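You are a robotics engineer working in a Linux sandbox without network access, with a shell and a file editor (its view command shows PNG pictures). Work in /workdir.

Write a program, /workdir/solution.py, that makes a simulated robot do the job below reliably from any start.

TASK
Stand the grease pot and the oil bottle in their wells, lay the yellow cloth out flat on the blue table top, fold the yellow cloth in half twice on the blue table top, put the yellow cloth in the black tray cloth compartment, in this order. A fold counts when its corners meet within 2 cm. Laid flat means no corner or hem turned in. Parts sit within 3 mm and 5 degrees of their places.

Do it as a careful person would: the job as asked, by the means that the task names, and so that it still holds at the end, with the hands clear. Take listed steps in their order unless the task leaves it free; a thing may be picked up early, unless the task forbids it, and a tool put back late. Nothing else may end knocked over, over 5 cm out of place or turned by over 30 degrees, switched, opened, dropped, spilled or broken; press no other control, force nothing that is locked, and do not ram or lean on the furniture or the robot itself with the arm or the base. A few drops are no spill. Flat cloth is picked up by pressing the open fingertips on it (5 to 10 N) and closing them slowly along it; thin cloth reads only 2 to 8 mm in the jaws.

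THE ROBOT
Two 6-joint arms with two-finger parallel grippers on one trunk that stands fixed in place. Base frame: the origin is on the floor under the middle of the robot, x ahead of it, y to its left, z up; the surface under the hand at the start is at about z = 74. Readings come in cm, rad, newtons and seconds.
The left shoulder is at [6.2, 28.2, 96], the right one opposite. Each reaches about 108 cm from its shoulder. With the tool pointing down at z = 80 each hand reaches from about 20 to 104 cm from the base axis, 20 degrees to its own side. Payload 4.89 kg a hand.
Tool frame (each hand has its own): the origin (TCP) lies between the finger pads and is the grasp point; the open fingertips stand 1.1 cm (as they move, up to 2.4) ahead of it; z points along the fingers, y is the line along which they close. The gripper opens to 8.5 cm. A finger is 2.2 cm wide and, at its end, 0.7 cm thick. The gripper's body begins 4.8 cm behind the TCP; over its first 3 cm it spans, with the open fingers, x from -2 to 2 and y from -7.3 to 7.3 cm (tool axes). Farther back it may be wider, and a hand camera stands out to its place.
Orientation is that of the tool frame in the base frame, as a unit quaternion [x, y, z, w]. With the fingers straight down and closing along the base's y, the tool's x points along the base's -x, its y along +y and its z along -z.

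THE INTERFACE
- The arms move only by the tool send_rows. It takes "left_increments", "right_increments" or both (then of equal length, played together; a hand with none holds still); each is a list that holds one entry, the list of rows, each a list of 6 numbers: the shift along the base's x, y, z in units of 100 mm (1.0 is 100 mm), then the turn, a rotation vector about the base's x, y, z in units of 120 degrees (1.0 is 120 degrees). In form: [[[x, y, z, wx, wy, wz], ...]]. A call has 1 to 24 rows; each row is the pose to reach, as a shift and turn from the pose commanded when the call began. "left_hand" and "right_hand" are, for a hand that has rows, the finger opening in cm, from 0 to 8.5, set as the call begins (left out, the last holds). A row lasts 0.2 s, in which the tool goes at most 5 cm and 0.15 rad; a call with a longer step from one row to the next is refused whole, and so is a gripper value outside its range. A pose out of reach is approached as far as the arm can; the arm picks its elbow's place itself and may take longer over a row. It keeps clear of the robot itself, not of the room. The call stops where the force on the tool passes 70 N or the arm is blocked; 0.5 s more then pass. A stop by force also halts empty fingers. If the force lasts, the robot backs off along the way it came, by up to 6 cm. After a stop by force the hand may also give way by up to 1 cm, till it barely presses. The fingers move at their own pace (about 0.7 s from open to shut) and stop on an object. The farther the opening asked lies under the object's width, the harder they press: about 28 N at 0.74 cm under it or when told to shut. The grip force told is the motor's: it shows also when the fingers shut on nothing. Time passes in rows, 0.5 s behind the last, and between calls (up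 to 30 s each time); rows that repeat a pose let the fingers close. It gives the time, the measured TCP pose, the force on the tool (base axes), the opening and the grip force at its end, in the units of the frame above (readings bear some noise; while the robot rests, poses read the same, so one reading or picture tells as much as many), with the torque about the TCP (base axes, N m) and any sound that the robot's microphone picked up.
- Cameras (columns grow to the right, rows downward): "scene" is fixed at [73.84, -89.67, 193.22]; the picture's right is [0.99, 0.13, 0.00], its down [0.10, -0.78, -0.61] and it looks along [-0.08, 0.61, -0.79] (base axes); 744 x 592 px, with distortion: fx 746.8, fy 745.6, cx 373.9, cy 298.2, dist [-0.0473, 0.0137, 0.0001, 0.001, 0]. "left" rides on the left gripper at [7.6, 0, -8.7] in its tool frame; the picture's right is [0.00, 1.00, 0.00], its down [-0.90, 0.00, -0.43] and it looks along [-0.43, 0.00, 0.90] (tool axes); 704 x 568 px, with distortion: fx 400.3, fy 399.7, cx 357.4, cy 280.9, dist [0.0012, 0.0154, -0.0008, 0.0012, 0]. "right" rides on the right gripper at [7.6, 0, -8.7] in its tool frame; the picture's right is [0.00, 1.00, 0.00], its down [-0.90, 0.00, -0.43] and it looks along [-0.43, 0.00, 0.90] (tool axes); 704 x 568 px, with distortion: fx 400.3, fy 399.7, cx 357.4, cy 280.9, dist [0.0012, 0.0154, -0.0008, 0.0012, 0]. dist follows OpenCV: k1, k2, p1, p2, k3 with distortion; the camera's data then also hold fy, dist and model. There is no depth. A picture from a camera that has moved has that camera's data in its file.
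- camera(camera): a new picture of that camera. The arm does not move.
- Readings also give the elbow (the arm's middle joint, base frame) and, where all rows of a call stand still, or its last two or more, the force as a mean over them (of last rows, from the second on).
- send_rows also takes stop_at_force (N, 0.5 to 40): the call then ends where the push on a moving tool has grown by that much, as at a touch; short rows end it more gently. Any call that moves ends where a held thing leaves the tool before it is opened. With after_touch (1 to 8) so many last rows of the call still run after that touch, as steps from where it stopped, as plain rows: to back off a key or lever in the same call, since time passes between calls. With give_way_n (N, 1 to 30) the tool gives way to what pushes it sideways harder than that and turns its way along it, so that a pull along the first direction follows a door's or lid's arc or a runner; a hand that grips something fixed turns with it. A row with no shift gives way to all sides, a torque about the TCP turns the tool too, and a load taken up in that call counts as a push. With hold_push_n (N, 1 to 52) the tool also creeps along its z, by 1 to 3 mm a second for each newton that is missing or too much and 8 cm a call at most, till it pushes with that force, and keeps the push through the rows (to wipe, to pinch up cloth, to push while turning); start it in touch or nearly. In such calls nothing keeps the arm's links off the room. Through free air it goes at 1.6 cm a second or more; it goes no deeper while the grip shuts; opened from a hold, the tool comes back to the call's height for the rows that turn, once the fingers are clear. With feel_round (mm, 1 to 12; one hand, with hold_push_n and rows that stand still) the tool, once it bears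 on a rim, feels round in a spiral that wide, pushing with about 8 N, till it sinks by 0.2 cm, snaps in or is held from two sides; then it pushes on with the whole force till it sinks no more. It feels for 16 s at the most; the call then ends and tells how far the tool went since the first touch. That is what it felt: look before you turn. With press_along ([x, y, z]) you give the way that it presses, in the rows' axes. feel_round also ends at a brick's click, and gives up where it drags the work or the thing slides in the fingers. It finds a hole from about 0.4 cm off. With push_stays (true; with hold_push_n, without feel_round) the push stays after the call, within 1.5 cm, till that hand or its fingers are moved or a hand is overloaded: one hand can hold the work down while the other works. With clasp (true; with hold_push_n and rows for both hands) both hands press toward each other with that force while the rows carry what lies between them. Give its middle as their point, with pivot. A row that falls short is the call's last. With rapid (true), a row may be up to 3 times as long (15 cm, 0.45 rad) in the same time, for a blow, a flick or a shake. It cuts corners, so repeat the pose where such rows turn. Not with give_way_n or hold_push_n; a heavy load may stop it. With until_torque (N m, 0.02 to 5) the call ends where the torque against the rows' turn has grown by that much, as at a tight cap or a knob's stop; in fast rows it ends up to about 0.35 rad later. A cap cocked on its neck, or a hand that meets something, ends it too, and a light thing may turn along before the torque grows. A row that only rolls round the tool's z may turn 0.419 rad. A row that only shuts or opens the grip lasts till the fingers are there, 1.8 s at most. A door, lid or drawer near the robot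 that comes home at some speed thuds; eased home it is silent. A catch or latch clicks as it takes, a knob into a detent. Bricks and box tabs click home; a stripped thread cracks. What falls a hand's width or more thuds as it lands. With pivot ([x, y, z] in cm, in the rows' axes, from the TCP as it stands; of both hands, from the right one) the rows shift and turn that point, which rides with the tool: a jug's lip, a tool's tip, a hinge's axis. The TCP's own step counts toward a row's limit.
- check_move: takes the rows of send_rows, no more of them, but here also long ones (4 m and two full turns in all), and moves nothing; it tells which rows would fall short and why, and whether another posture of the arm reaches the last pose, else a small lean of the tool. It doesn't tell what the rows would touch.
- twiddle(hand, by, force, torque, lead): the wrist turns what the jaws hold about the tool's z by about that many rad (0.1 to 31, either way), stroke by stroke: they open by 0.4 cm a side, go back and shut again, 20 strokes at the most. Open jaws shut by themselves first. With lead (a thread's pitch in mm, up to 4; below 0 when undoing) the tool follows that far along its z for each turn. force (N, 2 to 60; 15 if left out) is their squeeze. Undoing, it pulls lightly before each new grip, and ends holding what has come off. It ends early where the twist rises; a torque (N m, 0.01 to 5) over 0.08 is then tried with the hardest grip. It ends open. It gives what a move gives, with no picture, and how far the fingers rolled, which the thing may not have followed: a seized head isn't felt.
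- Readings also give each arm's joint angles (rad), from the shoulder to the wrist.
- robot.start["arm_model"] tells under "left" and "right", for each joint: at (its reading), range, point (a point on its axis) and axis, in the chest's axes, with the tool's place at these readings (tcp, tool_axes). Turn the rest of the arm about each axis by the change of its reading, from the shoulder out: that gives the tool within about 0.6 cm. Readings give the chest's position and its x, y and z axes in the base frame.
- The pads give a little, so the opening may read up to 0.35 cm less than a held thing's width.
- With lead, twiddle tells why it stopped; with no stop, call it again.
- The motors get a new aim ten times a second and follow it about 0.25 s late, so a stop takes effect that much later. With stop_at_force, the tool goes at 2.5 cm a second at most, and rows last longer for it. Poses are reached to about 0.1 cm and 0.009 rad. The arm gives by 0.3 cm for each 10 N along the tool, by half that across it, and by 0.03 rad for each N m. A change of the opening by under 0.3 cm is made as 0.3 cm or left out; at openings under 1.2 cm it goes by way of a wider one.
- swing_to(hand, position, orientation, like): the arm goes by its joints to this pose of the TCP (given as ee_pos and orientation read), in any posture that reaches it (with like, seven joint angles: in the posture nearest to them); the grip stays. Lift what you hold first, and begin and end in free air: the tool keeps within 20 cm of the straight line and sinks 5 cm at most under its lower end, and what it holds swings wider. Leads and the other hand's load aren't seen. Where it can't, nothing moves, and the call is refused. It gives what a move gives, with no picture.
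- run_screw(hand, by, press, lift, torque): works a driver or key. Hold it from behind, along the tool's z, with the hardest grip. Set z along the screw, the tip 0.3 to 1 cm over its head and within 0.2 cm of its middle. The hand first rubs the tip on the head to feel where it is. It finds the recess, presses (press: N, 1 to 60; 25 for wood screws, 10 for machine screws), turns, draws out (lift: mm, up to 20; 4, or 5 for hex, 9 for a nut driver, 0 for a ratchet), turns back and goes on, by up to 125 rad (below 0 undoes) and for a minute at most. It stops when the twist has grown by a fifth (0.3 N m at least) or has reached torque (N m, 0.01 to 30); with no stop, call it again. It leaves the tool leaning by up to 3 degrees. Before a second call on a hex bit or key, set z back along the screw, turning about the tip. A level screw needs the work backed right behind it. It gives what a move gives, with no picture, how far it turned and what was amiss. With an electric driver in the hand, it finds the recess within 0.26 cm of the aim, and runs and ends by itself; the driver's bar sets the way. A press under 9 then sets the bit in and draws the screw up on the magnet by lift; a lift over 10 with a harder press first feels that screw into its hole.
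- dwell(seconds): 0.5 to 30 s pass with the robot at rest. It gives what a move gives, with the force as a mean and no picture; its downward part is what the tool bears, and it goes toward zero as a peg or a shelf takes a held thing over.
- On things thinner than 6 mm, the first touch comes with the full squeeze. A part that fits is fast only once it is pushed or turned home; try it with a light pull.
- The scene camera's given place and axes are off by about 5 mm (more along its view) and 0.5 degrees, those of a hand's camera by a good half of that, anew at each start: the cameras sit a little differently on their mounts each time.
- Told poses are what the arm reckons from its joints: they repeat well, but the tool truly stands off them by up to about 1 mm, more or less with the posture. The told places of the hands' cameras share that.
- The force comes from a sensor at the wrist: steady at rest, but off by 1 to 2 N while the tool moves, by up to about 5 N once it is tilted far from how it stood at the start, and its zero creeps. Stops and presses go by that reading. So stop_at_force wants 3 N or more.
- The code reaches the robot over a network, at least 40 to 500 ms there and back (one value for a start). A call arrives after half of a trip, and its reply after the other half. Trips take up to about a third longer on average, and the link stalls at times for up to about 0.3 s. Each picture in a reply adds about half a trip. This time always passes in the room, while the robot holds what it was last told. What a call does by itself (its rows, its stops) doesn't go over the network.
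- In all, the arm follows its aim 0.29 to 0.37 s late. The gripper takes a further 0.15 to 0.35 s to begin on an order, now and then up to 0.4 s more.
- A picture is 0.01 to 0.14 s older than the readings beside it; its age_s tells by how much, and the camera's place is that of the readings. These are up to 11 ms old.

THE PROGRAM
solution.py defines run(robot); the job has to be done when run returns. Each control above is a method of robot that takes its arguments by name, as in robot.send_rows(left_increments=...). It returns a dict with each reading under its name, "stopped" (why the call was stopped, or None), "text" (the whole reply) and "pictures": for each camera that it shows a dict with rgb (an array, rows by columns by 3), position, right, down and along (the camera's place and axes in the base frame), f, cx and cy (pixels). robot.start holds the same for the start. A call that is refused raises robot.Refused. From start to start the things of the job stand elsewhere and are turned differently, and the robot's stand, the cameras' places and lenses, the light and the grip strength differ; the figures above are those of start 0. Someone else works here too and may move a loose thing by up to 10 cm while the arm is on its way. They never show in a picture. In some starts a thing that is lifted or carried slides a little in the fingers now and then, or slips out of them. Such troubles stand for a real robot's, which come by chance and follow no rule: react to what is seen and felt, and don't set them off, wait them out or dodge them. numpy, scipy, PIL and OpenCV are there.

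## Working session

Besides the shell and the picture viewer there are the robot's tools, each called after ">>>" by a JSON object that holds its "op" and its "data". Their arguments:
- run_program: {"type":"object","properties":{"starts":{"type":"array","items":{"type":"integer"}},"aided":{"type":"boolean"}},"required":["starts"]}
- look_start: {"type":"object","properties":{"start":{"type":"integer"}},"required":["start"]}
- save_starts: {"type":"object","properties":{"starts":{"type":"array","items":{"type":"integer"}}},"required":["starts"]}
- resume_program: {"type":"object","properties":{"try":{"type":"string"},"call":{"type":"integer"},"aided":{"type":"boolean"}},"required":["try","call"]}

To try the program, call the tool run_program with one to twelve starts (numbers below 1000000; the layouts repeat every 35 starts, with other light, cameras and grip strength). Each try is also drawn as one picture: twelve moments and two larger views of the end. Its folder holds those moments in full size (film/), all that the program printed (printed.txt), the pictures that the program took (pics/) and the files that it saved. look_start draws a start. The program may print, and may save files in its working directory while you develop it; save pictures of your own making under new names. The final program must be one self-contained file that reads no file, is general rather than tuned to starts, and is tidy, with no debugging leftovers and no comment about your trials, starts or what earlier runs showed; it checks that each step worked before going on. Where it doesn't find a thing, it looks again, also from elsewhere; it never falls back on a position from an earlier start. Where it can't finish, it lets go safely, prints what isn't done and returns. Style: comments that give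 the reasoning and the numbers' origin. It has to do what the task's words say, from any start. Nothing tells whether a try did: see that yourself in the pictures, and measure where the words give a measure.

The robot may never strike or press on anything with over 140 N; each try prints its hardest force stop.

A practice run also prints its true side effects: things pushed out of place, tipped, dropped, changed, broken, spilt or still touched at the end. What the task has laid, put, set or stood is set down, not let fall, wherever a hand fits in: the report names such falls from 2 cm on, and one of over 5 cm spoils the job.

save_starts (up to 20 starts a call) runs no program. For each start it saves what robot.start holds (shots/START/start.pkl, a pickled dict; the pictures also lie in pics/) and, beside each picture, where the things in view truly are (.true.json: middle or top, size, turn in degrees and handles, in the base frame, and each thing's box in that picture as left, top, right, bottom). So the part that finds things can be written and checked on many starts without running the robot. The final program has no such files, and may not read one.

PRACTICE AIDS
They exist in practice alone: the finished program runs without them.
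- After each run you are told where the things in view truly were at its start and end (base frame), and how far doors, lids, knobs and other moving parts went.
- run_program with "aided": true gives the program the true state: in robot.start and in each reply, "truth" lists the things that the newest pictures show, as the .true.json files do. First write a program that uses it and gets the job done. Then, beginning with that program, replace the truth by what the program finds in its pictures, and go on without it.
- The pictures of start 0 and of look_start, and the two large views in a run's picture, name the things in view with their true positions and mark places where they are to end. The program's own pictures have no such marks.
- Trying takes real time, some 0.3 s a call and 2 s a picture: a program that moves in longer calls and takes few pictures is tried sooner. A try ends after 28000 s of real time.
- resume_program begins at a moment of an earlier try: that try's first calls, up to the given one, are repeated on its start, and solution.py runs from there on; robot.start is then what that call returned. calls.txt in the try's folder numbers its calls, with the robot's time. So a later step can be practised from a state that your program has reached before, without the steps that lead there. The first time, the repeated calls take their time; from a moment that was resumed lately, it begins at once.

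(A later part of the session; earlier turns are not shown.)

```bash
cd /workdir; sed -n 1,330p dev/e_cloth.py
```

```text
# ---------------------------------------------------------------------------
# Seeing the cloth: its outline, its corners, and the ridges on it.
# ---------------------------------------------------------------------------

CLOTH_SIDE = 31.3  # as it lies, from top views
CLOTH_Z = TABLE_Z + 0.15
AHEAD = np.array([1.0, 0.0])


def cloth_in(bench, shot, near, size=70, z=CLOTH_Z):
    """The cloth's outline in the shot, or None. The bounds keep the cork top and the bottle out."""
    view = TopView(shot, near, size, z, 10)
    mask = view.yellow() & view.within(bench.low - 4, bench.high - [0, 1.5])
    patches = view.patches(cv2.morphologyEx(mask.astype(np.uint8), cv2.MORPH_OPEN, disc(1)), 60, join=0.4)
    return patches[0] if patches else None


def find_cloth(bench, near, height=46, z=CLOTH_Z):
    """The cloth's whole outline, seen from nearly straight above."""
    middle = (bench.low + bench.high) / 2
    elsewhere = [middle + offset for offset in ((0, -10), (-12, 15), (15, 10), (0, -25))]
    for attempt in range(7):
        # The picture reaches less far towards the robot than past the fingers.
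        shot = bench.look(bench.nearer(near), near - [height / 20, 0], height)
        cloth = cloth_in(bench, shot, near, 90 if attempt else 70, z)
        if cloth is not None and cloth.whole and dist(cloth.middle, near) < 8:
            return cloth
        if cloth is None:
            near, height = elsewhere[attempt % len(elsewhere)], 58
        else:
            near, height = cloth.box.mean(0), height if cloth.whole else min(height + 7, 62)
    raise Trouble("the cloth is not to be seen in full")


def lies_as_seen(bench, hand, cloth, xy):
    """Whether the hand's camera shows no bare table round xy where the outline has cloth."""
    view = TopView(bench.shoot(hand), xy, 30, CLOTH_Z, 4)
    margin = 1.0 if is_neat(cloth) else 2.5  # a heap hides table behind it
    return np.sum(view.inside(cloth, margin) & view.hued(185, 230, 0.1)) < 5 * view.scale**2


def ridges_of(cloth, margin):
    """The places, so far inside the outline, where the shade changes steeply; each stands for a square millimetre.

    On smooth cloth the brightness changes by under a half in a cm; at the edge of a flap by more than its whole.
    """
    view = cloth.view
    shade = cv2.GaussianBlur(np.log(view.rgb.sum(axis=2) + 0.05), (0, 0), 1.2)
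    return view.places[view.inside(cloth, margin) & (np.hypot(*np.gradient(shade)) * view.scale > 0.8)]


def evenly(outline, step=0.1):
    """The outline, anticlockwise, in equal steps."""
    ring = outline if cv2.contourArea(outline.astype(np.float32), True) > 0 else outline[::-1]
    ring = np.mean([np.roll(ring, k, axis=0) for k in (-1, 0, 1)], axis=0)
    ring = np.vstack([ring, ring[:1]])
    along = np.r_[0, np.cumsum(np.linalg.norm(np.diff(ring, axis=0), axis=1))]
    marks = np.arange(0, along[-1], step)
    return np.column_stack([np.interp(marks, along, column) for column in ring.T])


def line_through(points):
    """A point on the best line, its direction (from the first point to the last), and the scatter."""
    middle = points.mean(0)
    _, spreads, axes = np.linalg.svd(points - middle, full_matrices=False)
    return middle, axes[0] * np.sign(axes[0] @ (points[-1] - points[0])), spreads[1] / np.sqrt(len(points))


def crossing(a, b):
    """Where two lines from line_through meet."""
    return a[0] + a[1] * ((b[0] - a[0]) @ left_of(b[1])) / (a[1] @ left_of(b[1]))


class Corner(NamedTuple):
    tip: np.ndarray
    inwards: np.ndarray
    doubt: float  # about 1 for a true corner lying flat, 5 or more for a fold


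def corners_of(cloth):
    """The outline's pointed places. A true corner has straight hems at right angles and a sharp tip."""
    ring = evenly(cloth.outline)
    back, ahead = (np.roll(ring, k, axis=0) - ring for k in (20, -20))
    angles = (np.arctan2(back[:, 1], back[:, 0]) - np.arctan2(ahead[:, 1], ahead[:, 0])) % (2 * np.pi)
    corners = []
    for k in np.flatnonzero(angles < 2.45):
        if angles[k] > np.take(angles, range(k - 18, k + 19), mode="wrap").min():
            continue
        hems = [line_through(np.take(ring, k + way * np.arange(5, 36), axis=0, mode="wrap")) for way in (-1, 1)]
        angle = np.arccos(np.clip(hems[0][1] @ hems[1][1], -1, 1))
        blunt = dist(crossing(*hems), ring[k]) if 0.3 < angle < 2.7 else 1.5
        doubt = np.linalg.norm([(angle - np.pi / 2) / 0.14, blunt / 0.22, hems[0][2] / 0.06, hems[1][2] / 0.06])
        corners.append(Corner(ring[k], unit(unit(back[k]) + unit(ahead[k])), float(doubt)))
    # Any bulge will do where no corner can be had.
    for k in np.flatnonzero(angles < 3.1):
        if all(dist(ring[k], corner.tip) > 4 for corner in corners):
            corners.append(Corner(ring[k], unit(left_of(ahead[k] - back[k])), 12.0))
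    return sorted(corners, key=lambda corner: corner.doubt)


class Quadrangle:
    """The four straight sides that fit an outline, and how far it falls short of each corner and strays from each side."""

    def __init__(self, patch):
        ring, lines, dents = evenly(patch.outline), [], []
        box = patch.box if cv2.contourArea(patch.box.astype(np.float32), True) > 0 else patch.box[::-1]
        marks = [np.argmin(np.linalg.norm(ring - corner, axis=1)) for corner in box]
        for a, b in zip(marks, np.roll(marks, -1)):
            points = np.take(ring, np.arange(a, a + max((b - a) % len(ring), 24)), axis=0, mode="wrap")
            points = points[len(points) // 12:-len(points) // 12]
            lines.append(line_through(points))
            dents.append(np.abs((points - lines[-1][0]) @ left_of(lines[-1][1])).max())
        self.corners = np.array([crossing(lines[k - 1], lines[k]) for k in range(4)])  # anticlockwise
        self.middle, self.dents = self.corners.mean(0), np.array(dents)
        self.sides = np.linalg.norm(np.roll(self.corners, -1, axis=0) - self.corners, axis=1)
        self.missing = np.array([max(-patch.depth_of(corner), 0) for corner in self.corners])

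    def facing(self, way):
        """The corners, anticlockwise from the right end of the side that faces this way."""
        sides = np.roll(self.corners, -1, axis=0) - self.corners
        return np.roll(self.corners, -np.argmax([unit(side) @ left_of(way) for side in sides]), axis=0)


def is_neat(cloth):
    return cloth.area > 0.88 * cloth.width * cloth.length


def is_open(cloth):
    return cloth.area > 0.9 * CLOTH_SIDE**2 and is_neat(cloth)


def unevenness(cloth):
    """1 or less where the cloth lies flat: all of it shows, with straight hems and four corners."""
    if not is_open(cloth):
        return np.inf
    quad = Quadrangle(cloth)
    log('QUAD', round(cloth.area), quad.sides.round(1), quad.missing.round(1), quad.dents.round(1), 'ridges', len(ridges_of(cloth, 1)), own_offsets(quad.corners))  # DEV
    shortfall = CLOTH_SIDE - quad.sides
    return max(quad.missing.max() / 1.2, quad.dents.max() / 0.7, shortfall.max() / 1.5, (shortfall[:2] + shortfall[2:]).max() / 1.6)


# ---------------------------------------------------------------------------
# Pinching the cloth up and smoothing it
# ---------------------------------------------------------------------------

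EMPTY = 0.03  # empty jaws read 0, one layer 0.07 or more


class Pinch(NamedTuple):
    """A way to pinch up the cloth's edge."""
    gap: float      # of the jaws as they come down
    outside: float  # how far off the edge the outer finger then stands
    lean: float     # inwards, so that the outer finger runs on the table beside thick cloth
    slide: float    # inwards, before the jaws shut

    def holds(self):
        """The length of cloth that it takes up."""
        return self.gap - self.outside + self.slide


PLAIN = Pinch(2.6, 0.0, 0.0, 0.0)
LEANING = Pinch(3.2, 0.5, 0.1, 0.0)
SCOOP = Pinch(3.5, 0.7, 0.08, 1.5)  # takes loose layers together
DEEP = Pinch(4.0, -1.0, 0.0, 0.0)


def closing_along(direction, prefer):
    """The yaw nearest to prefer at which the jaws close along direction."""
    return prefer + wrap(heading(direction) - np.pi / 2 - prefer, np.pi)


def tips_short(gap):
    """How far open fingertips stand behind shut ones; the fingers swing on 5.7 cm links."""
    return 5.7 - np.sqrt(5.7**2 - max(gap / 2 - 0.5, 0)**2)


def on_table(hand, xy, yaw, lean=(0.0, 0.0)):
    """A pinching pose; to reach far it leans only so that both fingertips still touch."""
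    p = within_reach(hand, pose(xy, TABLE_Z, yaw, lean), towards(yaw), most=0.5)
    return raised(p, 1.1 * np.sin(np.linalg.norm(p[4:])))


class Grip(NamedTuple):
    """Where and how a hand pinches."""
    hand: str
    edge: np.ndarray     # the place on the cloth's edge
    inwards: np.ndarray  # from there into the cloth
    along: np.ndarray    # the edge, away from the corner
    yaw: float
    pinches: tuple       # the first is used, the others are in reserve
    splay: float = 0.0   # a lean along the edge

    def poses(self):
        """Where the fingers come down, and where they shut."""
        pinch, closing = self.pinches[0], left_of(towards(self.yaw))
        closing = closing * np.sign(closing @ self.inwards)
        p = on_table(self.hand, self.edge + (pinch.gap / 2 - pinch.outside) * self.inwards, self.yaw, self.splay * self.along)
        # Leaning sideways, only the fingertips' corners touch, 1 cm from their middles.
        p[:2] += np.clip(p[4:] @ self.along / 0.15, 0, 1) * self.along
        p += [0, 0, pinch.gap / 2 * np.sin(pinch.lean), 0, *(pinch.lean * closing)]
        return p, p + [*(pinch.slide * closing), 0, 0, 0, 0]

    def possible(self, bench):
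        return all(Arm(self.hand, p).fits and bench.room(self.hand, p, self.pinches[0].gap) > 0.1 for p in self.poses())


def passable(bench, ways, margin=1.0):
    """Whether the hands' poses are all in reach and clear of the room and of each other."""
    return (all(Arm(hand, p).fits and bench.room(hand, p) > margin for hand, way in ways.items() for p in way)
            and (len(ways) == 1 or min(map(clearance, ways["left"], ways["right"])) > margin))


def hover(bench, cloth, poses, jaws):
    """Takes the hands to these poses over the cloth; tells whether it still lies where it was seen."""
    bench.travel(poses, jaws)
    if all(lies_as_seen(bench, hand, cloth, p[:2]) for hand, p in poses.items()):
        return True
    if dist(find_cloth(bench, cloth.middle).middle, cloth.middle) > 1:
        return False
    bench.travel(poses, jaws)
    return True


def holding(body, hands=HANDS):
    return [hand for hand in hands if body.gap(hand) > EMPTY]


def pinch_up(body, grips, push):
    """Presses the open fingertips on the cloth with push newtons, shuts them slowly and lifts them a little."""
    gaps = {grip.hand: grip.pinches[0].gap for grip in grips}
    poses = {grip.hand: grip.poses() for grip in grips}
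    body.move({hand: raised(down, 1.4) for hand, (down, _) in poses.items()}, speed=3)
    body.move({hand: raised(down, -1.1) for hand, (down, _) in poses.items()}, speed=0.5, stop_at_force=4)
    body.stay(poses, 2, hold_push_n=push)
    if any(grip.pinches[0].slide for grip in grips):
        body.move({hand: body.at(hand) + shut - down for hand, (down, shut) in poses.items()}, speed=0.4, hold_push_n=5)
    for share in (0.5, 0):
        body.stay(poses, 2, {hand: 1.5 + share * (gap - 1.5) for hand, gap in gaps.items()}, hold_push_n=push + 1)
    body.set_jaws(dict.fromkeys(poses, 0))
    first = [(body.gap(hand), body.squeeze(hand)) for hand in poses]  # DEV
    # On the table the fingertips may stick short of the full squeeze.
    body.follow({hand: [raised(body.at(hand), up) for up in (0.2, 1.5)] for hand in poses}, speed=0.2)
    log('PINCH', [(g.hand[0], g.pinches[0][:4], f, body.gap(g.hand), body.squeeze(g.hand)) for g, f in zip(grips, first)])  # DEV


def next_try(bench, grip):
    """The grip with its next pinch, at the place where the hand's camera now shows the cloth's edge."""
    bench.body.move({grip.hand: raised(grip.poses()[0], 8)}, jaws={grip.hand: grip.pinches[1].gap})
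    view = TopView(bench.shoot(grip.hand), grip.edge, 7, CLOTH_Z, 10)
    offsets = view.places[view.yellow()] - grip.edge
    depths = offsets[np.abs(offsets @ left_of(grip.inwards)) < 1] @ grip.inwards
    shift = np.percentile(depths, 2) if len(depths) > 100 else 0
    log('RETRY', grip.hand, round(shift, 2))  # DEV
    return grip._replace(edge=grip.edge + shift * grip.inwards, pinches=grip.pinches[1:])


def take(bench, cloth, grips):
    """Pinches the cloth up; a hand that comes up empty tries again. Gives the grips that hold, or None after letting go."""
    body, grips = bench.body, dict(grips)
    if not hover(bench, cloth, {hand: raised(grip.poses()[0], 10) for hand, grip in grips.items()},
                 {hand: grip.pinches[0].gap for hand, grip in grips.items()}):
        return None
    pinch_up(body, grips.values(), 6)
    for hand in grips:
        while not holding(body, [hand]) and len(grips[hand].pinches) > 1:
            grips[hand] = next_try(bench, grips[hand])
            if grips[hand].possible(bench):
                pinch_up(body, [grips[hand]], 8)
            else:
                body.set_jaws({hand: 0})
    if len(holding(body, grips)) == len(grips):
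        return grips
    body.set_jaws(dict.fromkeys(grips, 2.5))
    return None


def let_go_of_hem(body, hands, way):
    """Opens the hands just over the table and draws them off along way."""
    if any(body.at(hand)[2] > TABLE_Z + 4 for hand in hands):  # they have been held up on the way down
        body.move({hand: raised(body.at(hand), TABLE_Z + 2.8 - body.at(hand)[2]) for hand in hands}, speed=0.5, stop_at_force=5)
    body.set_jaws(dict.fromkeys(hands, 2.5))
    body.follow({hand: [within_reach(hand, body.at(hand) + [*(3.5 * way), up, 0, 0, 0]) for up in (0.3, 6)] for hand in hands}, speed=1.5)


def smooth(bench, edge, out, stroke=3.5, bend=1.2):
    """Irons a turned-up tip outwards, up to edge, by opening the jaws on the cloth.

    The tip springs back unless it is bent a little the other way, so the fingers then close by bend and open again.
    """
    body, narrow, span = bench.body, 1.4, 3.6
    wide = min(narrow + stroke, OPEN)

    def at(hand, yaw, gap, back=0.0):
        """The pose with the outer finger so far back from the edge."""
        return on_table(hand, edge - (0.55 + back + gap / 2) * out, yaw)

    def work(p, gaps, push):
        """The hand shifts by half of each change in the jaws: the inner finger stays put and pins the cloth."""
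        body.move({hand: raised(p, -1.5)}, speed=0.5, stop_at_force=4)
        body.stay([hand], 2, hold_push_n=push)
        for before, gap in zip(gaps, gaps[1:]):
            body.send({hand: [[*map(float, (gap - before) / 2 * out / 10), 0, 0, 0, 0]] * 3}, {hand: gap}, hold_push_n=push)

    choices = [(hand, closing_along(out, turn)) for hand in HANDS for turn in (-1.5, 1.5)]
    choices = [(hand, yaw) for hand, yaw in choices if all(
        Arm(hand, at(hand, yaw, gap)).fits and bench.room(hand, raised(at(hand, yaw, gap), 0.5), gap) > 0 for gap in (span, wide))]
    log('SMOOTH', len(choices))  # DEV
    if not choices:
        return
    hand, yaw = min(choices, key=lambda choice: 10 * np.linalg.norm(at(*choice, span)[4:]) + 0.1 * abs(choice[1])
                    + Arm(choice[0], at(*choice, span)).stretch / 100)
    start, press = at(hand, yaw, narrow, wide - narrow), at(hand, yaw, span)
    bench.travel({hand: raised(start, 3), other(hand): PARK[other(hand)]}, {hand: narrow})
    work(start, np.linspace(narrow, wide, int(wide - narrow) + 2), 4)
    if bend:
        body.move({hand: raised(body.at(hand), 0.5)})
        body.move({hand: raised(press, body.at(hand)[2] - press[2])}, jaws={hand: span})
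        work(press, (span, span - bend, span), 6)
    body.move({hand: raised(body.at(hand), 5)}, speed=2)


def press_down(bench, edge, out, stroke=4.6, bend=0.0):
    """Rolls a turned-up hem outwards, up to edge, and presses it flat.

    A finger that rubbed on the cloth would drag the top layer off the others. So the inner finger pins
    the cloth while the outer one opens just over it; only then does the hand tip forward onto the hem.
    """
    body, narrow = bench.body, 1.4
```

```bash
cd /workdir; sed -n 331,600p dev/e_cloth.py; cat dev/z_main.py dev/0_head.py
```

```text
    wide = narrow + stroke
    pin = edge - (0.9 + wide) * out

    def at(hand, yaw, gap, over):
        """The pose with the inner finger on its place and the outer one so far over the cloth."""
        lean, short = over / (gap + 0.7), tips_short(gap)
        p = on_table(hand, pin + (gap / 2 + short * lean) * out, yaw)
        return p + [0, 0, (gap / 2 + 0.7) * lean - short, 0, *(lean * out)]

    def change(gap, over, push):
        shift = at(hand, yaw, gap, over) - at(hand, yaw, *state)
        state[:] = gap, over
        now = body.at(hand)
        body.send({hand: [body.row(now, now + shift)] * 3}, {hand: gap}, hold_push_n=push)

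    choices = [(hand, closing_along(out, turn)) for hand in HANDS for turn in (-1.5, 1.5)]
    choices = [(hand, yaw) for hand, yaw in choices if all(
        Arm(hand, at(hand, yaw, *state)).fits and bench.room(hand, raised(at(hand, yaw, *state), 0.5), state[0]) > 0
        for state in ((narrow, 0.5), (wide, 0)))]
    log('PRESS', len(choices))  # DEV
    if not choices:
        return
    hand, yaw = min(choices, key=lambda choice: 10 * np.linalg.norm(at(*choice, wide, 0)[4:]) + 0.1 * abs(choice[1])
                    + Arm(choice[0], at(*choice, wide, 0)).stretch / 100)
    state = [narrow, 0.5]
    bench.travel({hand: raised(at(hand, yaw, *state), 3), other(hand): PARK[other(hand)]}, {hand: narrow})
    body.move({hand: raised(at(hand, yaw, *state), -1)}, speed=0.5, stop_at_force=4)
    for gap in np.linspace(narrow, wide, int(stroke / 1.5) + 1)[1:]:
        change(gap, 0.5, 4)
    change(wide, -0.1, 7)
    body.picture(hand, 'pressed'); stack('pressed')  # DEV
    body.move({hand: raised(body.at(hand), 5)}, speed=2)
    return hand


# ---------------------------------------------------------------------------
# Laying the cloth out. It is taken by two corners, hung up taut, and drawn
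# down onto the table towards the robot. Where a grip was no true corner, the
# cloth still opens further and shows more corners for the next round.
# ---------------------------------------------------------------------------

LEANS = (0.6, 0.4, 0.2, 0.0)  # of fingers that lay a hem down, the best first
TRUE_CORNER = 4  # the doubt up to which a corner is treated as a true one


def lane(bench, width=0.0):
    """Where so wide a cloth is laid down: from this far x to this near x, along this y.

    Nearer in than 46 cm the wrists crowd each other, the knuckles need 9 cm to the wall, and the
    folds need room beside the tray. A draw of 37 cm, more than the cloth's length, drags its far hem straight.
    """
    near = max(bench.low[0] + 8, 46)
    tray_side = bench.tray.point([TRAY_LOW, (TRAY_HIGH[0], TRAY_LOW[1])])[:, 1].min()
    return min(near + 37, bench.high[0] - 9), near, tray_side - max(22, width / 2 + 5)


def release_height(lean):
    """Upright fingers set down on the table would crease the cloth round their tips; leaning ones may go lower."""
    return 2.8 - 1.3 * lean


def grip_for_laying(hand, corner, partner, half_turns, skew):
    """A true corner is taken square to the hem that leads to its partner, with the outer finger just off that hem.

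    Fingers that pull along the hem would hold it taut between them, and a pinch on the very tip creases it for good.
    """
    if corner.doubt > TRUE_CORNER:
        edge, inwards, along, pinches = corner.tip + 0.2 * corner.inwards, corner.inwards, np.zeros(2), (PLAIN, SCOOP, DEEP)
    else:
        hems = [towards(heading(corner.inwards) + turn) for turn in (-np.pi / 4, np.pi / 4)]
        inwards, along = sorted(hems, key=lambda hem: hem @ (partner.tip - corner.tip))
        edge, pinches = corner.tip + 1.3 * along, (PLAIN, LEANING, SCOOP)
    return Grip(hand, edge, inwards, along, closing_along(inwards, half_turns * np.pi) + skew, pinches)


class Lay:
    """The way by which two grips hang the cloth up and lay it down towards the robot, with the hands abreast."""

    HEIGHT = 36  # the hanging cloth is just off the table

    def __init__(self, bench, cloth, corners, styles):
        """styles gives for each hand the half turns of its wrist, and how far its jaws are askew to the corner."""
        self.bench = bench
        self.far, self.near, _ = lane(bench)
        across = unit(corners[0].tip - corners[1].tip)
        inwards = left_of(across) * np.sign(left_of(across) @ (cloth.middle - corners[0].tip))
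        self.turn = wrap(np.pi / 2 - heading(across))
        self.straight = is_open(cloth) and all(corner.doubt <= TRUE_CORNER for corner in corners)
        self.hold({hand: grip_for_laying(hand, corner, partner, *style)
                   for hand, corner, partner, style in zip(HANDS, corners, corners[::-1], styles)})
        # In the air the pinched edges are turned to lie along the line between the hands.
        self.yaws = {hand: grip.yaw - skew + wrap(heading(inwards) - heading(grip.inwards), np.pi) + self.turn
                     for (hand, grip), (_, skew) in zip(self.grips.items(), styles)}
        self.cost = abs(self.turn) + 4 * sum(abs(skew) for _, skew in styles) + sum(
            0.3 * abs(p[3] - Arm(hand, p).bearing) + 0.5 * abs(self.yaws[hand] + SIDE[hand] * np.pi / 2)
            + 3 * np.linalg.norm(p[4:]) for hand, p in self.starts.items())

    def hold(self, grips):
        self.grips, self.starts = grips, {hand: grip.poses()[1] for hand, grip in grips.items()}
        self.width = dist(*(p[:2] for p in self.starts.values()))

    def abreast(self, width, stations):
        """Both hands' poses at these (x, height, lean), so far apart."""
        y = lane(self.bench, width)[2]
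        return {hand: [within_reach(hand, pose((x, y + SIDE[hand] * width / 2), TABLE_Z + z, self.yaws[hand], (lean, 0)))
                       for x, z, lean in stations] for hand in HANDS}

    def up(self):
        start = np.mean([p[:2] for p in self.starts.values()], axis=0)
        end, ways = np.array([self.far - 8, lane(self.bench, self.width)[2]]), {hand: [] for hand in HANDS}
        for share in np.linspace(0, 1, 9)[1:]:
            turned = np.clip((share - 0.25) / 0.75, 0, 1)
            across = towards(np.pi / 2 - self.turn * (1 - turned)) * (self.width / 2 - min(1, 4 * share))
            for hand, grip in self.starts.items():
                ways[hand].append(within_reach(hand, pose(
                    start + turned * (end - start) + SIDE[hand] * across, TABLE_Z + self.HEIGHT * min(1, 1.6 * share),
                    grip[3] + turned * (self.yaws[hand] - grip[3]))))
        return ways

    def down(self, width, lean=0.0):
        return self.abreast(width, [(self.far, 33, 0), (self.far - 4, 27.5, 0), ((self.far + self.near) / 2, 16, 0.2 * lean),
                                    (self.near + 6, 5, 0.9 * lean), (self.near, release_height(lean), lean)])

    def possible(self):
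        return (all(grip.possible(self.bench) for grip in self.grips.values()) and clearance(*self.starts.values()) > 1
                and passable(self.bench, self.down(29)) and passable(self.bench, self.up()))


def plan_lay(bench, cloth, tried):
    """The lay by the likeliest pair of neighbouring corners that the hands can take. tried holds pairs of places."""
    pairs = []
    for a, b in itertools.permutations(corners_of(cloth)[:14], 2):
        span, turn = dist(a.tip, b.tip), abs(wrap(np.pi / 2 - heading(a.tip - b.tip)))
        again = sum(all(min(dist(corner.tip, xy) for xy in places) < 3.5 for corner in (a, b)) for places in tried)
        if span > 12 and turn < 2.2:
            doubt = np.log(max(a.doubt, 1.5) * max(b.doubt, 1.5))
            # A pinch bends the tip under. Only on the cloth's other side can that be smoothed out.
            same_side = left_of(a.tip - b.tip) @ (cloth.middle - a.tip) < 0
            pairs.append((doubt - min(span, 31) / 20 + 2 * (span > CLOTH_SIDE + 1.5) + 1.2 * again + 0.2 * turn
                          + same_side * (3 if is_open(cloth) else 0.05), a, b))
    styles = list(itertools.product((-1, 0, 1), (-0.5, 0, 0.5)))
    for cost, a, b in sorted(pairs, key=lambda pair: pair[0]):
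        lays = [Lay(bench, cloth, (a, b), both) for both in itertools.product(styles, repeat=2)]
        for lay in sorted(lays, key=lambda lay: lay.cost):
            if lay.possible():
                log('PAIR', round(cost, 2), [(c.tip.round(1).tolist(), round(c.doubt, 1), nearest_own(c.tip)) for c in (a, b)], round(lay.turn, 1), 'flip' * bool(left_of(a.tip - b.tip) @ (cloth.middle - a.tip) > 0))  # DEV
                return lay
    return None


def spread(bench, lay):
    """Hangs the pinched cloth up, draws it taut and lays it down; gives the places where it was let go."""
    body, width = bench.body, lay.width - 0.3
    body.carry(lay.up(), speed=3)
    if len(holding(body)) == 2 and not lay.straight:
        body.follow(lay.abreast(lay.width, [(lay.far - 8, lay.HEIGHT, 0)]), speed=3)
        body.follow(lay.abreast(42, [(lay.far - 8, lay.HEIGHT, 0)]), speed=0.5, stop_at_force=3.5)
        width = dist(*(body.at(hand)[:2] for hand in HANDS)) - 0.8  # slack, so that the hem is not stretched
    lean = next((lean for lean in LEANS if passable(bench, lay.down(width, lean))), 0)
    log('TAUT', round(width, 1), [body.gap(hand) for hand in HANDS], lean, lay.straight)  # DEV
    down = lay.down(width, lean)
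    if len(holding(body)) == 2:
        body.move({hand: way[0] for hand, way in down.items()}, speed=2)
        body.carry({hand: way[1:] for hand, way in down.items()}, speed=2.5)
        let_go_of_hem(body, HANDS, -AHEAD)
    elif holding(body):
        lay_alone(bench, holding(body)[0])
    else:
        body.set_jaws(dict.fromkeys(HANDS, OPEN))
    return [way[-1][:2] for way in down.values()]


def lay_alone(bench, hand):
    """One hand lifts the cloth clear, even if it hangs by its diagonal, and lays it down in the lane."""
    body, (far, near, y), height = bench.body, lane(bench), TABLE_Z + 46
    body.set_jaws({other(hand): OPEN})
    body.follow(bench.ways_to({other(hand): PARK[other(hand)]})[0])
    now = body.at(hand)
    tops = [within_reach(hand, pose((x, y), height, now[3])) for x in np.linspace(far, near, 12)]
    top = next((p for p in tops if Arm(hand, p).fits), tops[-1])
    way = [*between(now, pose(now, height, now[3]), 4), top, *between(pose(top, TABLE_Z + 38, now[3]), pose((near, y), TABLE_Z + 2.8, now[3]), 4)]
    body.carry({hand: [within_reach(hand, p) for p in way]}, speed=3)
    let_go_of_hem(body, [hand], -AHEAD)


def fetch(bench, cloth):
    """Where no two corners can be had, one hand brings the cloth into the lane; it then shows other corners."""
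    for corner in [*corners_of(cloth), Corner(cloth.middle, AHEAD, np.inf)]:
        for hand in (bench.nearer(corner.tip), other(bench.nearer(corner.tip))):
            yaw = closing_along(corner.inwards, Arm(hand, pose(corner.tip, TABLE_Z)).bearing)
            grip = Grip(hand, corner.tip, corner.inwards, np.zeros(2), yaw, (DEEP, SCOOP, DEEP))
            if grip.possible(bench):
                log('FETCH', hand, corner)  # DEV
                bench.travel({other(hand): PARK[other(hand)]})
                if take(bench, cloth, {hand: grip}):
                    lay_alone(bench, hand)
                return
    raise Trouble("the cloth lies out of reach")


def tip_of(bench, corner, axes):
    """How far the cloth's tip falls short of corner, and how high it stands: from a view straight down and a slanting one.

    axes point outwards along the two hems.
    """
    out, reaches, slants, short = unit(axes.sum(0)), [], [], None
    for aside, slant in ((2, 0.0), (-10, 0.3)):
        shot = bench.look(bench.nearer(corner), corner + aside * out, 22, closing_along(out, 0), slant * out)
        cloth = cloth_in(bench, shot, corner - 3 * out, 20)
        if cloth is None:
            return np.inf, 0.0
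        reaches.append(np.max((cloth.outline - corner) @ out))
        slants.append((corner - shot.place[:2]) @ out / (shot.place[2] - TABLE_Z))
        if short is None:  # hems are seldom quite straight, so the tip is measured against their last few cm
            offsets = (cloth.outline - corner) @ axes.T
            hems = [offsets[np.abs(offsets[:, 1 - k] + 3) < 1.5, k].max(initial=-9) for k in (0, 1)]
            short = max(sum(hems) / np.sqrt(2), -0.8) - reaches[0]
    return short, (reaches[1] - reaches[0]) / (slants[1] - slants[0])


def settle_tips(bench, cloth):
    """Smooths the tips that stand up or lie turned over; gives the outline, and whether all four now lie flat."""
    open_tips, stroked, flat = [0, 1, 2, 3], set(), True
    for bend, share in ((1.2, 0), (1.4, 0.5), (1.5, 0), (1.5, 1), (0, 0)):
        corners = Quadrangle(cloth).facing(AHEAD)
        for k in list(open_tips):
            # Creases from a pinch run along the far or the near hem, so the first bend is square to these.
            axes = np.array([unit(corners[k] - corners[3 - k]), unit(corners[k] - corners[k ^ 1])])
            short, height = tip_of(bench, corners[k], axes)
            log('TIP', k, round(short, 2), round(height, 2), own_offsets([corners[k]]))  # DEV
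            if height > 0.75 and bend:
                out = unit([1 - share, share] @ axes)
                edge = corners[k] - 1.05 * axes.sum(0) + (0.5 if share == 0.5 else 1.05) * out
                smooth(bench, edge, out, 3.5 + 2 * max(short - 0.8, 0), bend)
            elif 0.5 < short < 5 and k not in stroked and bend:
                stroked.add(k)
                smooth(bench, corners[k] + axes.sum(0), unit(axes.sum(0)), 2 * short + 3, 0)
            else:
                open_tips.remove(k)
                flat = flat and short <= 0.6 and height < 1.1
        cloth = find_cloth(bench, cloth.middle)
        if not open_tips or not is_open(cloth):
            break
    return cloth, flat and not open_tips


def lay_flat(bench, anew):
    """Lays the cloth out; gives its outline. With anew it is laid at least once, even if it lies flat."""
    near, tried = (bench.low + bench.high) / 2 + [-5, -3], []
    for round_ in range(14):
        cloth = find_cloth(bench, near)
        log('CLOTH', round(cloth.area), cloth_truth(), [(round(c.doubt, 1), nearest_own(c.tip)) for c in corners_of(cloth) if c.doubt != 12])  # DEV
        if is_open(cloth) and (round_ or not anew):
            cloth, tips_flat = settle_tips(bench, cloth)
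            if unevenness(cloth) <= 1 and tips_flat:
                return cloth
        near = cloth.middle
        lay = plan_lay(bench, cloth, tried) if len(tried) < 4 else None
        if lay is None:
            fetch(bench, cloth)
            tried = []
            continue
        grips = take(bench, cloth, lay.grips)
        if grips:
            lay.hold(grips)
            tried = [spread(bench, lay)]
            near = np.mean(tried[0], axis=0) + 12.5 * AHEAD
        else:
            tried.append([p[:2] for p in lay.starts.values()])
    raise Trouble("the cloth does not come to lie flat")


# ---------------------------------------------------------------------------
# The job
# ---------------------------------------------------------------------------

CLOTH_STEPS = ("lay the cloth out flat", "fold the cloth twice", "put the cloth in its compartment")
ATTEMPTS = 5


def hands_off(bench):
    """Sets down whatever is held, lets go, and takes the hands away."""
    body = bench.body
    loaded = [hand for hand in holding(body) if body.squeeze(hand) > 5]
    if loaded:
        body.move({hand: raised(body.at(hand), TABLE_Z + 1 - body.at(hand)[2]) for hand in loaded}, speed=0.5, stop_at_force=4)
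    body.set_jaws({hand: body.gap(hand) + 1.5 for hand in HANDS})
    bench.travel(PARK)


def see_to_cloth(bench, undone):
    """Lays the cloth out, folds it and puts it away. What has gone wrong on the way is mended by starting over."""
    for attempt in range(ATTEMPTS):
        undone[:] = CLOTH_STEPS
        try:
            cloth = lay_flat(bench, anew=attempt > 0)
            log('FLAT DONE'); order_of(cloth)  # DEV
            undone.pop(0)
            for layers, way in ((1, -AHEAD), (2, -left_of(AHEAD))):
                cloth = fold_in_half(bench, cloth, way, layers)
            undone.pop(0)
            put_away(bench, cloth)
            undone.pop(0)
            return
        except Trouble as trouble:
            print(f"Attempt {attempt + 1} at the cloth has failed: {trouble}.")
            hands_off(bench)


def run(robot):
    bench, parts_undone, cloth_undone = Bench(Body(robot)), list(PARTS), list(CLOTH_STEPS)
    DEV['bench'] = bench  # DEV
    try:
        bench.calibrate()
        for part in PARTS:
            stand_in_well(bench, part)
            parts_undone.remove(part)
        log('PARTS DONE')  # DEV
        see_to_cloth(bench, cloth_undone)
        hand = bench.nearer(bench.tray.origin)
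        parts_undone = [part for part in PARTS if not any(in_well(bench, hand, part, yaw) for yaw in (0, -1.3, 1.3))]
        for part in list(parts_undone):
            stand_in_well(bench, part)
            parts_undone.remove(part)
    except (Trouble, robot.Refused) as trouble:
        print(f"Stopped: {trouble}.")
    try:
        hands_off(bench)
    except (Trouble, robot.Refused) as trouble:
        print(f"The hands could not be parked: {trouble}.")
    undone = [f"stand the {part.name} in its well" for part in parts_undone] + cloth_undone
    print("Not done: " + "; ".join(undone) + "." if undone else "The job is done.")
"""Stands the grease pot and the oil bottle in their wells, lays the yellow cloth
out flat, folds it in half twice and puts it in the tray's cloth compartment.

Each step is looked at afterwards and done again if it has not worked.
"""
```

```bash
cd /workdir; cat dev/a_core.py dev/b_vision.py
```

```text
import itertools
from typing import NamedTuple

import cv2
import numpy as np
from scipy.optimize import least_squares
from scipy.spatial.transform import Rotation

HANDS = ("left", "right")
SIDE = {"left": 1.0, "right": -1.0}
UP = np.array([0.0, 0.0, 1.0])


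class Trouble(Exception):
    """A step cannot be finished; the message says why."""


# ---------------------------------------------------------------------------
# Geometry. Lengths are in cm and angles in rad, in the base frame.
# A hand's pose is [x, y, z, yaw, lean x, lean y]: the place of the shut
# fingertips, the turn about the vertical, and the way in which the fingers
# lean off the vertical, times the angle. At yaw 0 the jaws close along y and
# the hand's camera is on the robot's side of the fingers.
# ---------------------------------------------------------------------------

TIP = 2.45  # shut fingertips ahead of the TCP (robot data; a touch reads the same)
FINGERS_DOWN = np.diag([-1.0, 1.0, -1.0])


def unit(v):
    return np.asarray(v, float) / max(np.linalg.norm(v), 1e-9)


def dist(a, b):
    return float(np.linalg.norm(np.subtract(a, b)))


def heading(v):
    return float(np.arctan2(v[1], v[0]))


def towards(angle):
    return np.array([np.cos(angle), np.sin(angle)])


def left_of(v):
    return np.array([-v[1], v[0]])


def wrap(angle, period=2 * np.pi):
    return (angle + period / 2) % period - period / 2


def pose(xy, z, yaw=0.0, lean=(0.0, 0.0)):
    return np.array([xy[0], xy[1], z, yaw, lean[0], lean[1]], float)


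def raised(p, by):
    return p + [0, 0, by, 0, 0, 0]


def axes_of(p):
    """The tool's axes at pose p, as columns."""
    lean = cv2.Rodrigues(np.array([p[5], -p[4], 0.0]))[0]
    return lean @ cv2.Rodrigues(UP * p[3])[0] @ FINGERS_DOWN


def tcp_of(p):
    return p[:3] - TIP * axes_of(p)[:, 2]


def between(a, b, count):
    """count poses from a (left out) to b."""
    return [a + (b - a) * k / count for k in range(1, count + 1)]


# ---------------------------------------------------------------------------
# The arms' shape, to choose poses that are in reach and clear of each other,
# the table and the wall. The lengths are those of robot.start["arm_model"].
# ---------------------------------------------------------------------------

ARM_FOOT = np.array([6.0, 42.0, 96.0])  # left arm's first axis, at shoulder height
SHOULDER_IN, WRIST_IN = 13.8, 13.3      # offsets out of the arm's plane
UPPER_ARM, FOREARM, WRIST_LINK, WRIST_TO_TCP = 42.5, 39.2, 10.0, 24.2
LONGEST = 80.0     # of 81.7 stretched out; beyond it the elbow has to race
ROLL_LIMIT = 2.9   # the last joint ends at 3.05


class Arm:
    """One arm's posture (elbow up, as it starts) with its hand at pose p."""

    def __init__(self, hand, p):
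        side, tool = SIDE[hand], axes_of(p)
        foot = ARM_FOOT * [1, side, 1]
        tcp = p[:3] - TIP * tool[:, 2]
        wrist = tcp - WRIST_TO_TCP * tool[:, 2]
        span = max(dist(wrist[:2], foot[:2]), WRIST_IN + 1)
        self.bearing = heading(wrist - foot) + side * np.arcsin(WRIST_IN / span)
        ahead = np.append(towards(self.bearing), 0)
        across = np.append(left_of(ahead), 0)
        link = unit(np.cross(tool[:, 2], across))
        inner = wrist - WRIST_LINK * link
        outer = inner + side * WRIST_IN * across
        self.stretch = dist(outer, foot)
        cosine = (UPPER_ARM**2 + self.stretch**2 - FOREARM**2) / (2 * UPPER_ARM * self.stretch)
        rise = np.arctan2(outer[2] - foot[2], (outer - foot) @ ahead) + np.arccos(np.clip(cosine, -1, 1))
        elbow = foot + UPPER_ARM * (np.cos(rise) * ahead + np.sin(rise) * UP)
        inwards = -side * SHOULDER_IN * across
        self.fits = 22 < self.stretch <= LONGEST and abs(p[3] - self.bearing) < ROLL_LIMIT

        def on_tool(x, y, z):
            return tcp + tool @ [x, y, z]

        # Rods (from, to, radius); the joints' housings overhang by about 2 cm.
        self.rods = [
            (foot + inwards, elbow + inwards, 6.5),
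            (elbow, outer, 5.0),
            (outer + 2 * side * across, inner, 5.0),
            (inner - 2 * link, wrist, 5.0),
            (wrist - 2 * tool[:, 2], on_tool(0, 0, -10), 4.5),
            (on_tool(0, 0, -11), on_tool(7.6, 0, -9.7), 2.8),  # camera
            (on_tool(0, -5, -6), on_tool(0, 5, -6), 2.3),      # knuckles
        ]

    def balls(self):
        """The rods as rows of (x, y, z, radius)."""
        rows = []
        for a, b, radius in self.rods:
            along = np.linspace(0, 1, int(dist(a, b) / 4) + 2)[:, None]
            rows.append(np.column_stack([a + along * (b - a), np.full(len(along), radius)]))
        return np.vstack(rows)


def fingers_at(p, gap):
    """The two fingers as rows of (x, y, z, radius); they thicken towards the knuckles."""
    tool = axes_of(p)
    return np.array([[*(p[:3] + tool @ [0, side * (gap / 2 + out), -back]), radius]
                     for side in (-1, 1) for out, back, radius in ((0.1, 1.2, 1.1), (0.3, 3, 1.2), (1.2, 5, 1.7))])


def clearance(left, right):
    """The least gap between the two arms at these poses."""
    a, b = Arm("left", left).balls(), Arm("right", right).balls()
    gaps = np.linalg.norm(a[:, None, :3] - b[None, :, :3], axis=2) - a[:, None, 3] - b[None, :, 3]
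    return float(gaps.min())


def within_reach(hand, p, along=None, most=1.0):
    """p, leaning outwards by as little as brings it into reach.

    A lean pulls the wrist back towards the shoulder. With along (a unit
    vector), the fingers lean only along that line.
    """
    outwards = unit(p[:2] - ARM_FOOT[:2] * [1, SIDE[hand]])
    way = outwards if along is None else along * np.sign(along @ outwards)
    for angle in np.arange(0, most + 0.01, 0.04):
        leaning = p + np.r_[0, 0, 0, 0, angle * way]
        if Arm(hand, leaning).stretch <= LONGEST - 0.5:
            break
    return leaning


# ---------------------------------------------------------------------------
# Moving and feeling
# ---------------------------------------------------------------------------

ROW_TURN = 0.13  # rad in a row, of the 0.15 allowed
OPEN = 8.5


class Body:
    """The robot's controls, in terms of poses."""

    def __init__(self, robot):
        self.robot = robot
        self.readings = robot.start

    def at(self, hand):
        tool = Rotation.from_quat(self.readings[hand + "_orientation"]).as_matrix()
        fingers = tool[:, 2]
        lean = unit(fingers[:2]) * np.arccos(np.clip(-fingers[2], -1, 1))
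        upright = cv2.Rodrigues(np.array([-lean[1], lean[0], 0.0]))[0] @ tool
        tip = np.array(self.readings[hand + "_ee_pos"]) + TIP * fingers
        p = pose(tip, tip[2], heading(-upright[:, 0]), lean)
        bearing = Arm(hand, p).bearing
        p[3] = bearing + wrap(p[3] - bearing)  # the side on which the last joint stands
        return p

    def gap(self, hand):
        return self.readings[hand + "_finger_gap"]

    def squeeze(self, hand):
        return self.readings[hand + "_grasp_force"]

    def force(self, hand):
        return np.array(self.readings[hand + "_contact_force"])

    def send(self, rows, jaws=None, **options):
        for hand, hand_rows in rows.items():
            options[hand + "_increments"] = [hand_rows]
            if jaws and hand in jaws:
                options[hand + "_hand"] = float(np.clip(jaws[hand], 0, OPEN))
        self.readings = self.robot.send_rows(**options)

    def stay(self, hands, rows=1, jaws=None, **options):
        self.send({hand: [[0.0] * 6] * rows for hand in hands}, jaws, **options)

    def set_jaws(self, jaws):
        self.stay(list(jaws), 1, jaws)

    def follow(self, paths, speed=4.5, jaws=None, **options):
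        """Takes each hand through its poses (equally many for both), at speed cm a row.

        Tells whether the hands arrived without a stop.
        """
        paths = {hand: np.array([self.at(hand), *poses]) for hand, poses in paths.items()}
        costs = []
        for path in paths.values():
            steps = np.diff(path, axis=0)
            turns = np.linalg.norm(steps[:, 3:], axis=1)
            shifts = np.linalg.norm(steps[:, :3], axis=1) + TIP * np.linalg.norm(steps[:, 4:], axis=1)
            costs.append(np.maximum(shifts / speed, turns / ROW_TURN))
        marks = np.r_[0, np.cumsum(np.max(costs, axis=0) + 1e-6)]
        count = int(np.ceil(marks[-1]))
        samples = np.linspace(0, marks[-1], count + 1)[1:]
        for part in np.array_split(samples, int(np.ceil(count / 24))):
            rows, goals = {}, {}
            for hand, path in paths.items():
                now = self.at(hand)
                poses = np.column_stack([np.interp(part, marks, column) for column in path.T])
                rows[hand] = [self.row(now, p) for p in poses]
                goals[hand] = poses[-1]
            self.send(rows, jaws, **options)
            short = any(dist(self.at(hand)[:3], goal[:3]) > 1.0 or abs(self.at(hand)[3] - goal[3]) > 0.1
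                        for hand, goal in goals.items())
            if self.readings["stopped"] or short:
                return False
        return True

    def carry(self, paths, speed):
        """As follow, but goes on after a stop: a call also ends where a hand loses its hold."""
        if not self.follow(paths, speed):
            misses = sum(np.linalg.norm(np.array(path)[:, :3] - self.at(hand)[:3], axis=1) for hand, path in paths.items())
            rest = min(np.argmin(misses) + 1, len(misses) - 1)
            self.follow({hand: path[rest:] for hand, path in paths.items()}, speed)

    def move(self, goals, speed=4.5, jaws=None, **options):
        return self.follow({hand: [p] for hand, p in goals.items()}, speed, jaws, **options)

    @staticmethod
    def row(start, goal):
        """A row of send_rows: its units are 10 cm and 120 degrees."""
        turn = Rotation.from_matrix(axes_of(goal) @ axes_of(start).T).as_rotvec()
        return [*map(float, (tcp_of(goal) - tcp_of(start)) / 10), *map(float, turn / np.radians(120))]

    def picture(self, camera):
        return self.robot.camera(camera=camera)["pictures"][camera]


# ---------------------------------------------------------------------------
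# Seeing. All measuring is done with the hands' cameras, in top views: pictures
# redrawn as they fall on a level plane of known height.
# ---------------------------------------------------------------------------

TABLE_Z = 74.0
CAMERA_AT = np.array([7.6, 0.0, -8.7])  # tool frame
SIGHT = unit([-0.21, 0.0, 0.98])        # middle of the picture's part above the fingers


def viewpoint(hand, xy, height, yaw=0.0, slant=(0.0, 0.0)):
    """A pose from which the hand's camera, so high over the table, looks at xy; slant is a lean of the hand."""
    target = np.append(xy, TABLE_Z)
    outwards = unit(target[:2] - ARM_FOOT[:2] * [1, SIDE[hand]])
    for angle in np.arange(0, 0.9, 0.05):
        p = pose((0, 0), 0, yaw, slant + angle * outwards)
        tool = axes_of(p)
        ray = tool @ SIGHT
        p[:3] = target + ray * height / ray[2] - tool @ CAMERA_AT + TIP * tool[:, 2]
        if Arm(hand, p).stretch <= LONGEST - 1:
            break
    return p


class Shot:
    """A hand camera's picture with its geometry."""

    def __init__(self, picture, hand_pose, gap, mount):
        self.rgb = np.asarray(picture["rgb"], np.uint8)
        self.told_axes = np.array([picture["right"], picture["down"], picture["along"]], float)
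        self.told_place = np.array(picture["position"], float)
        self.lens = np.array([[picture["f"], 0, picture["cx"]], [0, picture["fy"], picture["cy"]], [0, 0, 1]])
        self.distortion = np.array(picture["dist"], float)
        self.remount(mount)
        self.free = self.past_fingers(hand_pose, gap)

    def remount(self, mount):
        """Allows for the camera's true seat: a shift and a turn in its own axes."""
        self.place = self.told_place + mount[:3] @ self.told_axes
        self.axes = cv2.Rodrigues(mount[3:])[0] @ self.told_axes

    def pixels(self, points):
        x, y, depth = np.moveaxis((np.asarray(points) - self.place) @ self.axes.T, -1, 0)
        x, y = (np.clip(v / np.maximum(depth, 1e-3), -3, 3) for v in (x, y))
        k1, k2, p1, p2, k3 = self.distortion
        r2 = x * x + y * y
        swell = 1 + r2 * (k1 + r2 * (k2 + r2 * k3))
        bent = np.stack([x * swell + 2 * p1 * x * y + p2 * (r2 + 2 * x * x),
                         y * swell + 2 * p2 * x * y + p1 * (r2 + 2 * y * y)], axis=-1)
        return bent * self.lens.diagonal()[:2] + self.lens[:2, 2]

    def on_level(self, pixels, z):
        """Where the pixels' rays meet the height z."""
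        flat = cv2.undistortPoints(np.asarray(pixels, float).reshape(-1, 1, 2), self.lens, self.distortion)[:, 0]
        rays = np.column_stack([flat, np.ones(len(flat))]) @ self.axes
        return (self.place + rays * ((z - self.place[2]) / rays[:, 2:]))[:, :2]

    def past_fingers(self, hand_pose, gap):
        """The pixels that the hand itself does not cover, from slightly generous boxes round its parts."""
        inner = gap / 2 - 0.3
        parts = [[(x, y, z) for x in (-3.9, 3.9) for y in (-4.5, 4.5) for z in (-6.0, -8)]]
        for side in (-1, 1):
            parts.append([(x, side * y, z) for x in (-1.4, 1.4) for y in (inner, inner + 1.8) for z in (2.6 - gap / 7, -3)])
            parts.append([(x, side * y, z) for x in (-2.0, 2.0) for y, z in
                          ((inner, -2.4), (inner + 2.2, -2.0), (7.2, -6), (2.0, -6))])
        free = np.ones(self.rgb.shape[:2], np.uint8)
        for corners in parts:
            outline = self.pixels(tcp_of(hand_pose) + np.array(corners) @ axes_of(hand_pose).T)
            cv2.fillConvexPoly(free, cv2.convexHull(outline.astype(np.int32)), 0)
        return free


class TopView:
    """A square of a shot as it falls on the height z; rows run along x, columns along y."""

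    def __init__(self, shot, middle, size, z, scale):
        self.shot, self.scale = shot, scale
        self.origin = np.asarray(middle, float) - size / 2
        steps = np.arange(int(size * scale)) / scale
        x, y = np.meshgrid(self.origin[0] + steps, self.origin[1] + steps, indexing="ij")
        where = shot.pixels(np.dstack([x, y, np.full(x.shape, z)])).astype(np.float32)
        smooth = cv2.GaussianBlur(shot.rgb.astype(np.float32) / 255, (0, 0), 0.7)
        self.rgb = cv2.remap(smooth, where, None, cv2.INTER_LINEAR, borderMode=cv2.BORDER_REPLICATE)
        self.seen = cv2.remap(shot.free, where, None, cv2.INTER_NEAREST) > 0
        self.hue, self.colour, self.light = cv2.split(cv2.cvtColor(self.rgb, cv2.COLOR_RGB2HSV))
        self.places = np.dstack([x, y])

    def hued(self, low, high, colour, light=0.12):
        """The places whose hue lies from low to high degrees, at this saturation or more."""
        return self.seen & ((self.hue - low) % 360 < high - low) & (self.colour > colour) & (self.light > light)

    def yellow(self):
        """The cloth's colour, which pales where the picture is over-exposed."""
        return self.hued(33, 68, 0.33, 0.15) | self.hued(42, 80, 0.13, 0.85)

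    def within(self, low, high):
        return np.all((self.places > low) & (self.places < high), axis=2)

    def inside(self, patch, margin):
        """The places that lie inside the patch by this margin."""
        mask = np.zeros(self.seen.shape, np.uint8)
        cv2.fillPoly(mask, [np.round((patch.outline - self.origin) * self.scale)[:, ::-1].astype(np.int32)], 1)
        return cv2.erode(mask, disc(margin * self.scale)) > 0

    def patches(self, mask, least, join=0.0):
        """The patches of mask of at least this area, largest first; gaps narrower than join are bridged."""
        mask = mask.astype(np.uint8)
        if join:
            mask = cv2.morphologyEx(mask, cv2.MORPH_CLOSE, disc(join / 2 * self.scale))
        hidden = cv2.dilate((~self.seen).astype(np.uint8), disc(2), borderValue=1)
        found = [Patch(self, self.origin + c[:, 0, ::-1] / self.scale, not hidden[c[:, 0, 1], c[:, 0, 0]].any())
                 for c in cv2.findContours(mask, cv2.RETR_EXTERNAL, cv2.CHAIN_APPROX_NONE)[0]
                 if cv2.contourArea(c) >= least * self.scale**2]
        return sorted(found, key=lambda patch: -patch.area)


def disc(radius):
    return cv2.getStructuringElement(cv2.MORPH_ELLIPSE, (2 * int(radius) + 1,) * 2)


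class Patch:
    """An outline on the level of a top view; whole tells that none of it is out of sight."""

    def __init__(self, view, outline, whole):
        self.view, self.outline, self.whole = view, outline, whole
        self.points = self.outline.astype(np.float32)
        moments = cv2.moments(self.points)
        self.area = moments["m00"]
        self.middle = np.array([moments["m10"], moments["m01"]]) / max(self.area, 1e-9)
        self.box = cv2.boxPoints(cv2.minAreaRect(self.points)).astype(float)
        self.width, self.length = sorted(dist(self.box[1], corner) for corner in self.box[[0, 2]])

    def depth_of(self, xy):
        """How far inside the outline xy lies."""
        return cv2.pointPolygonTest(self.points, (float(xy[0]), float(xy[1])), True)
```

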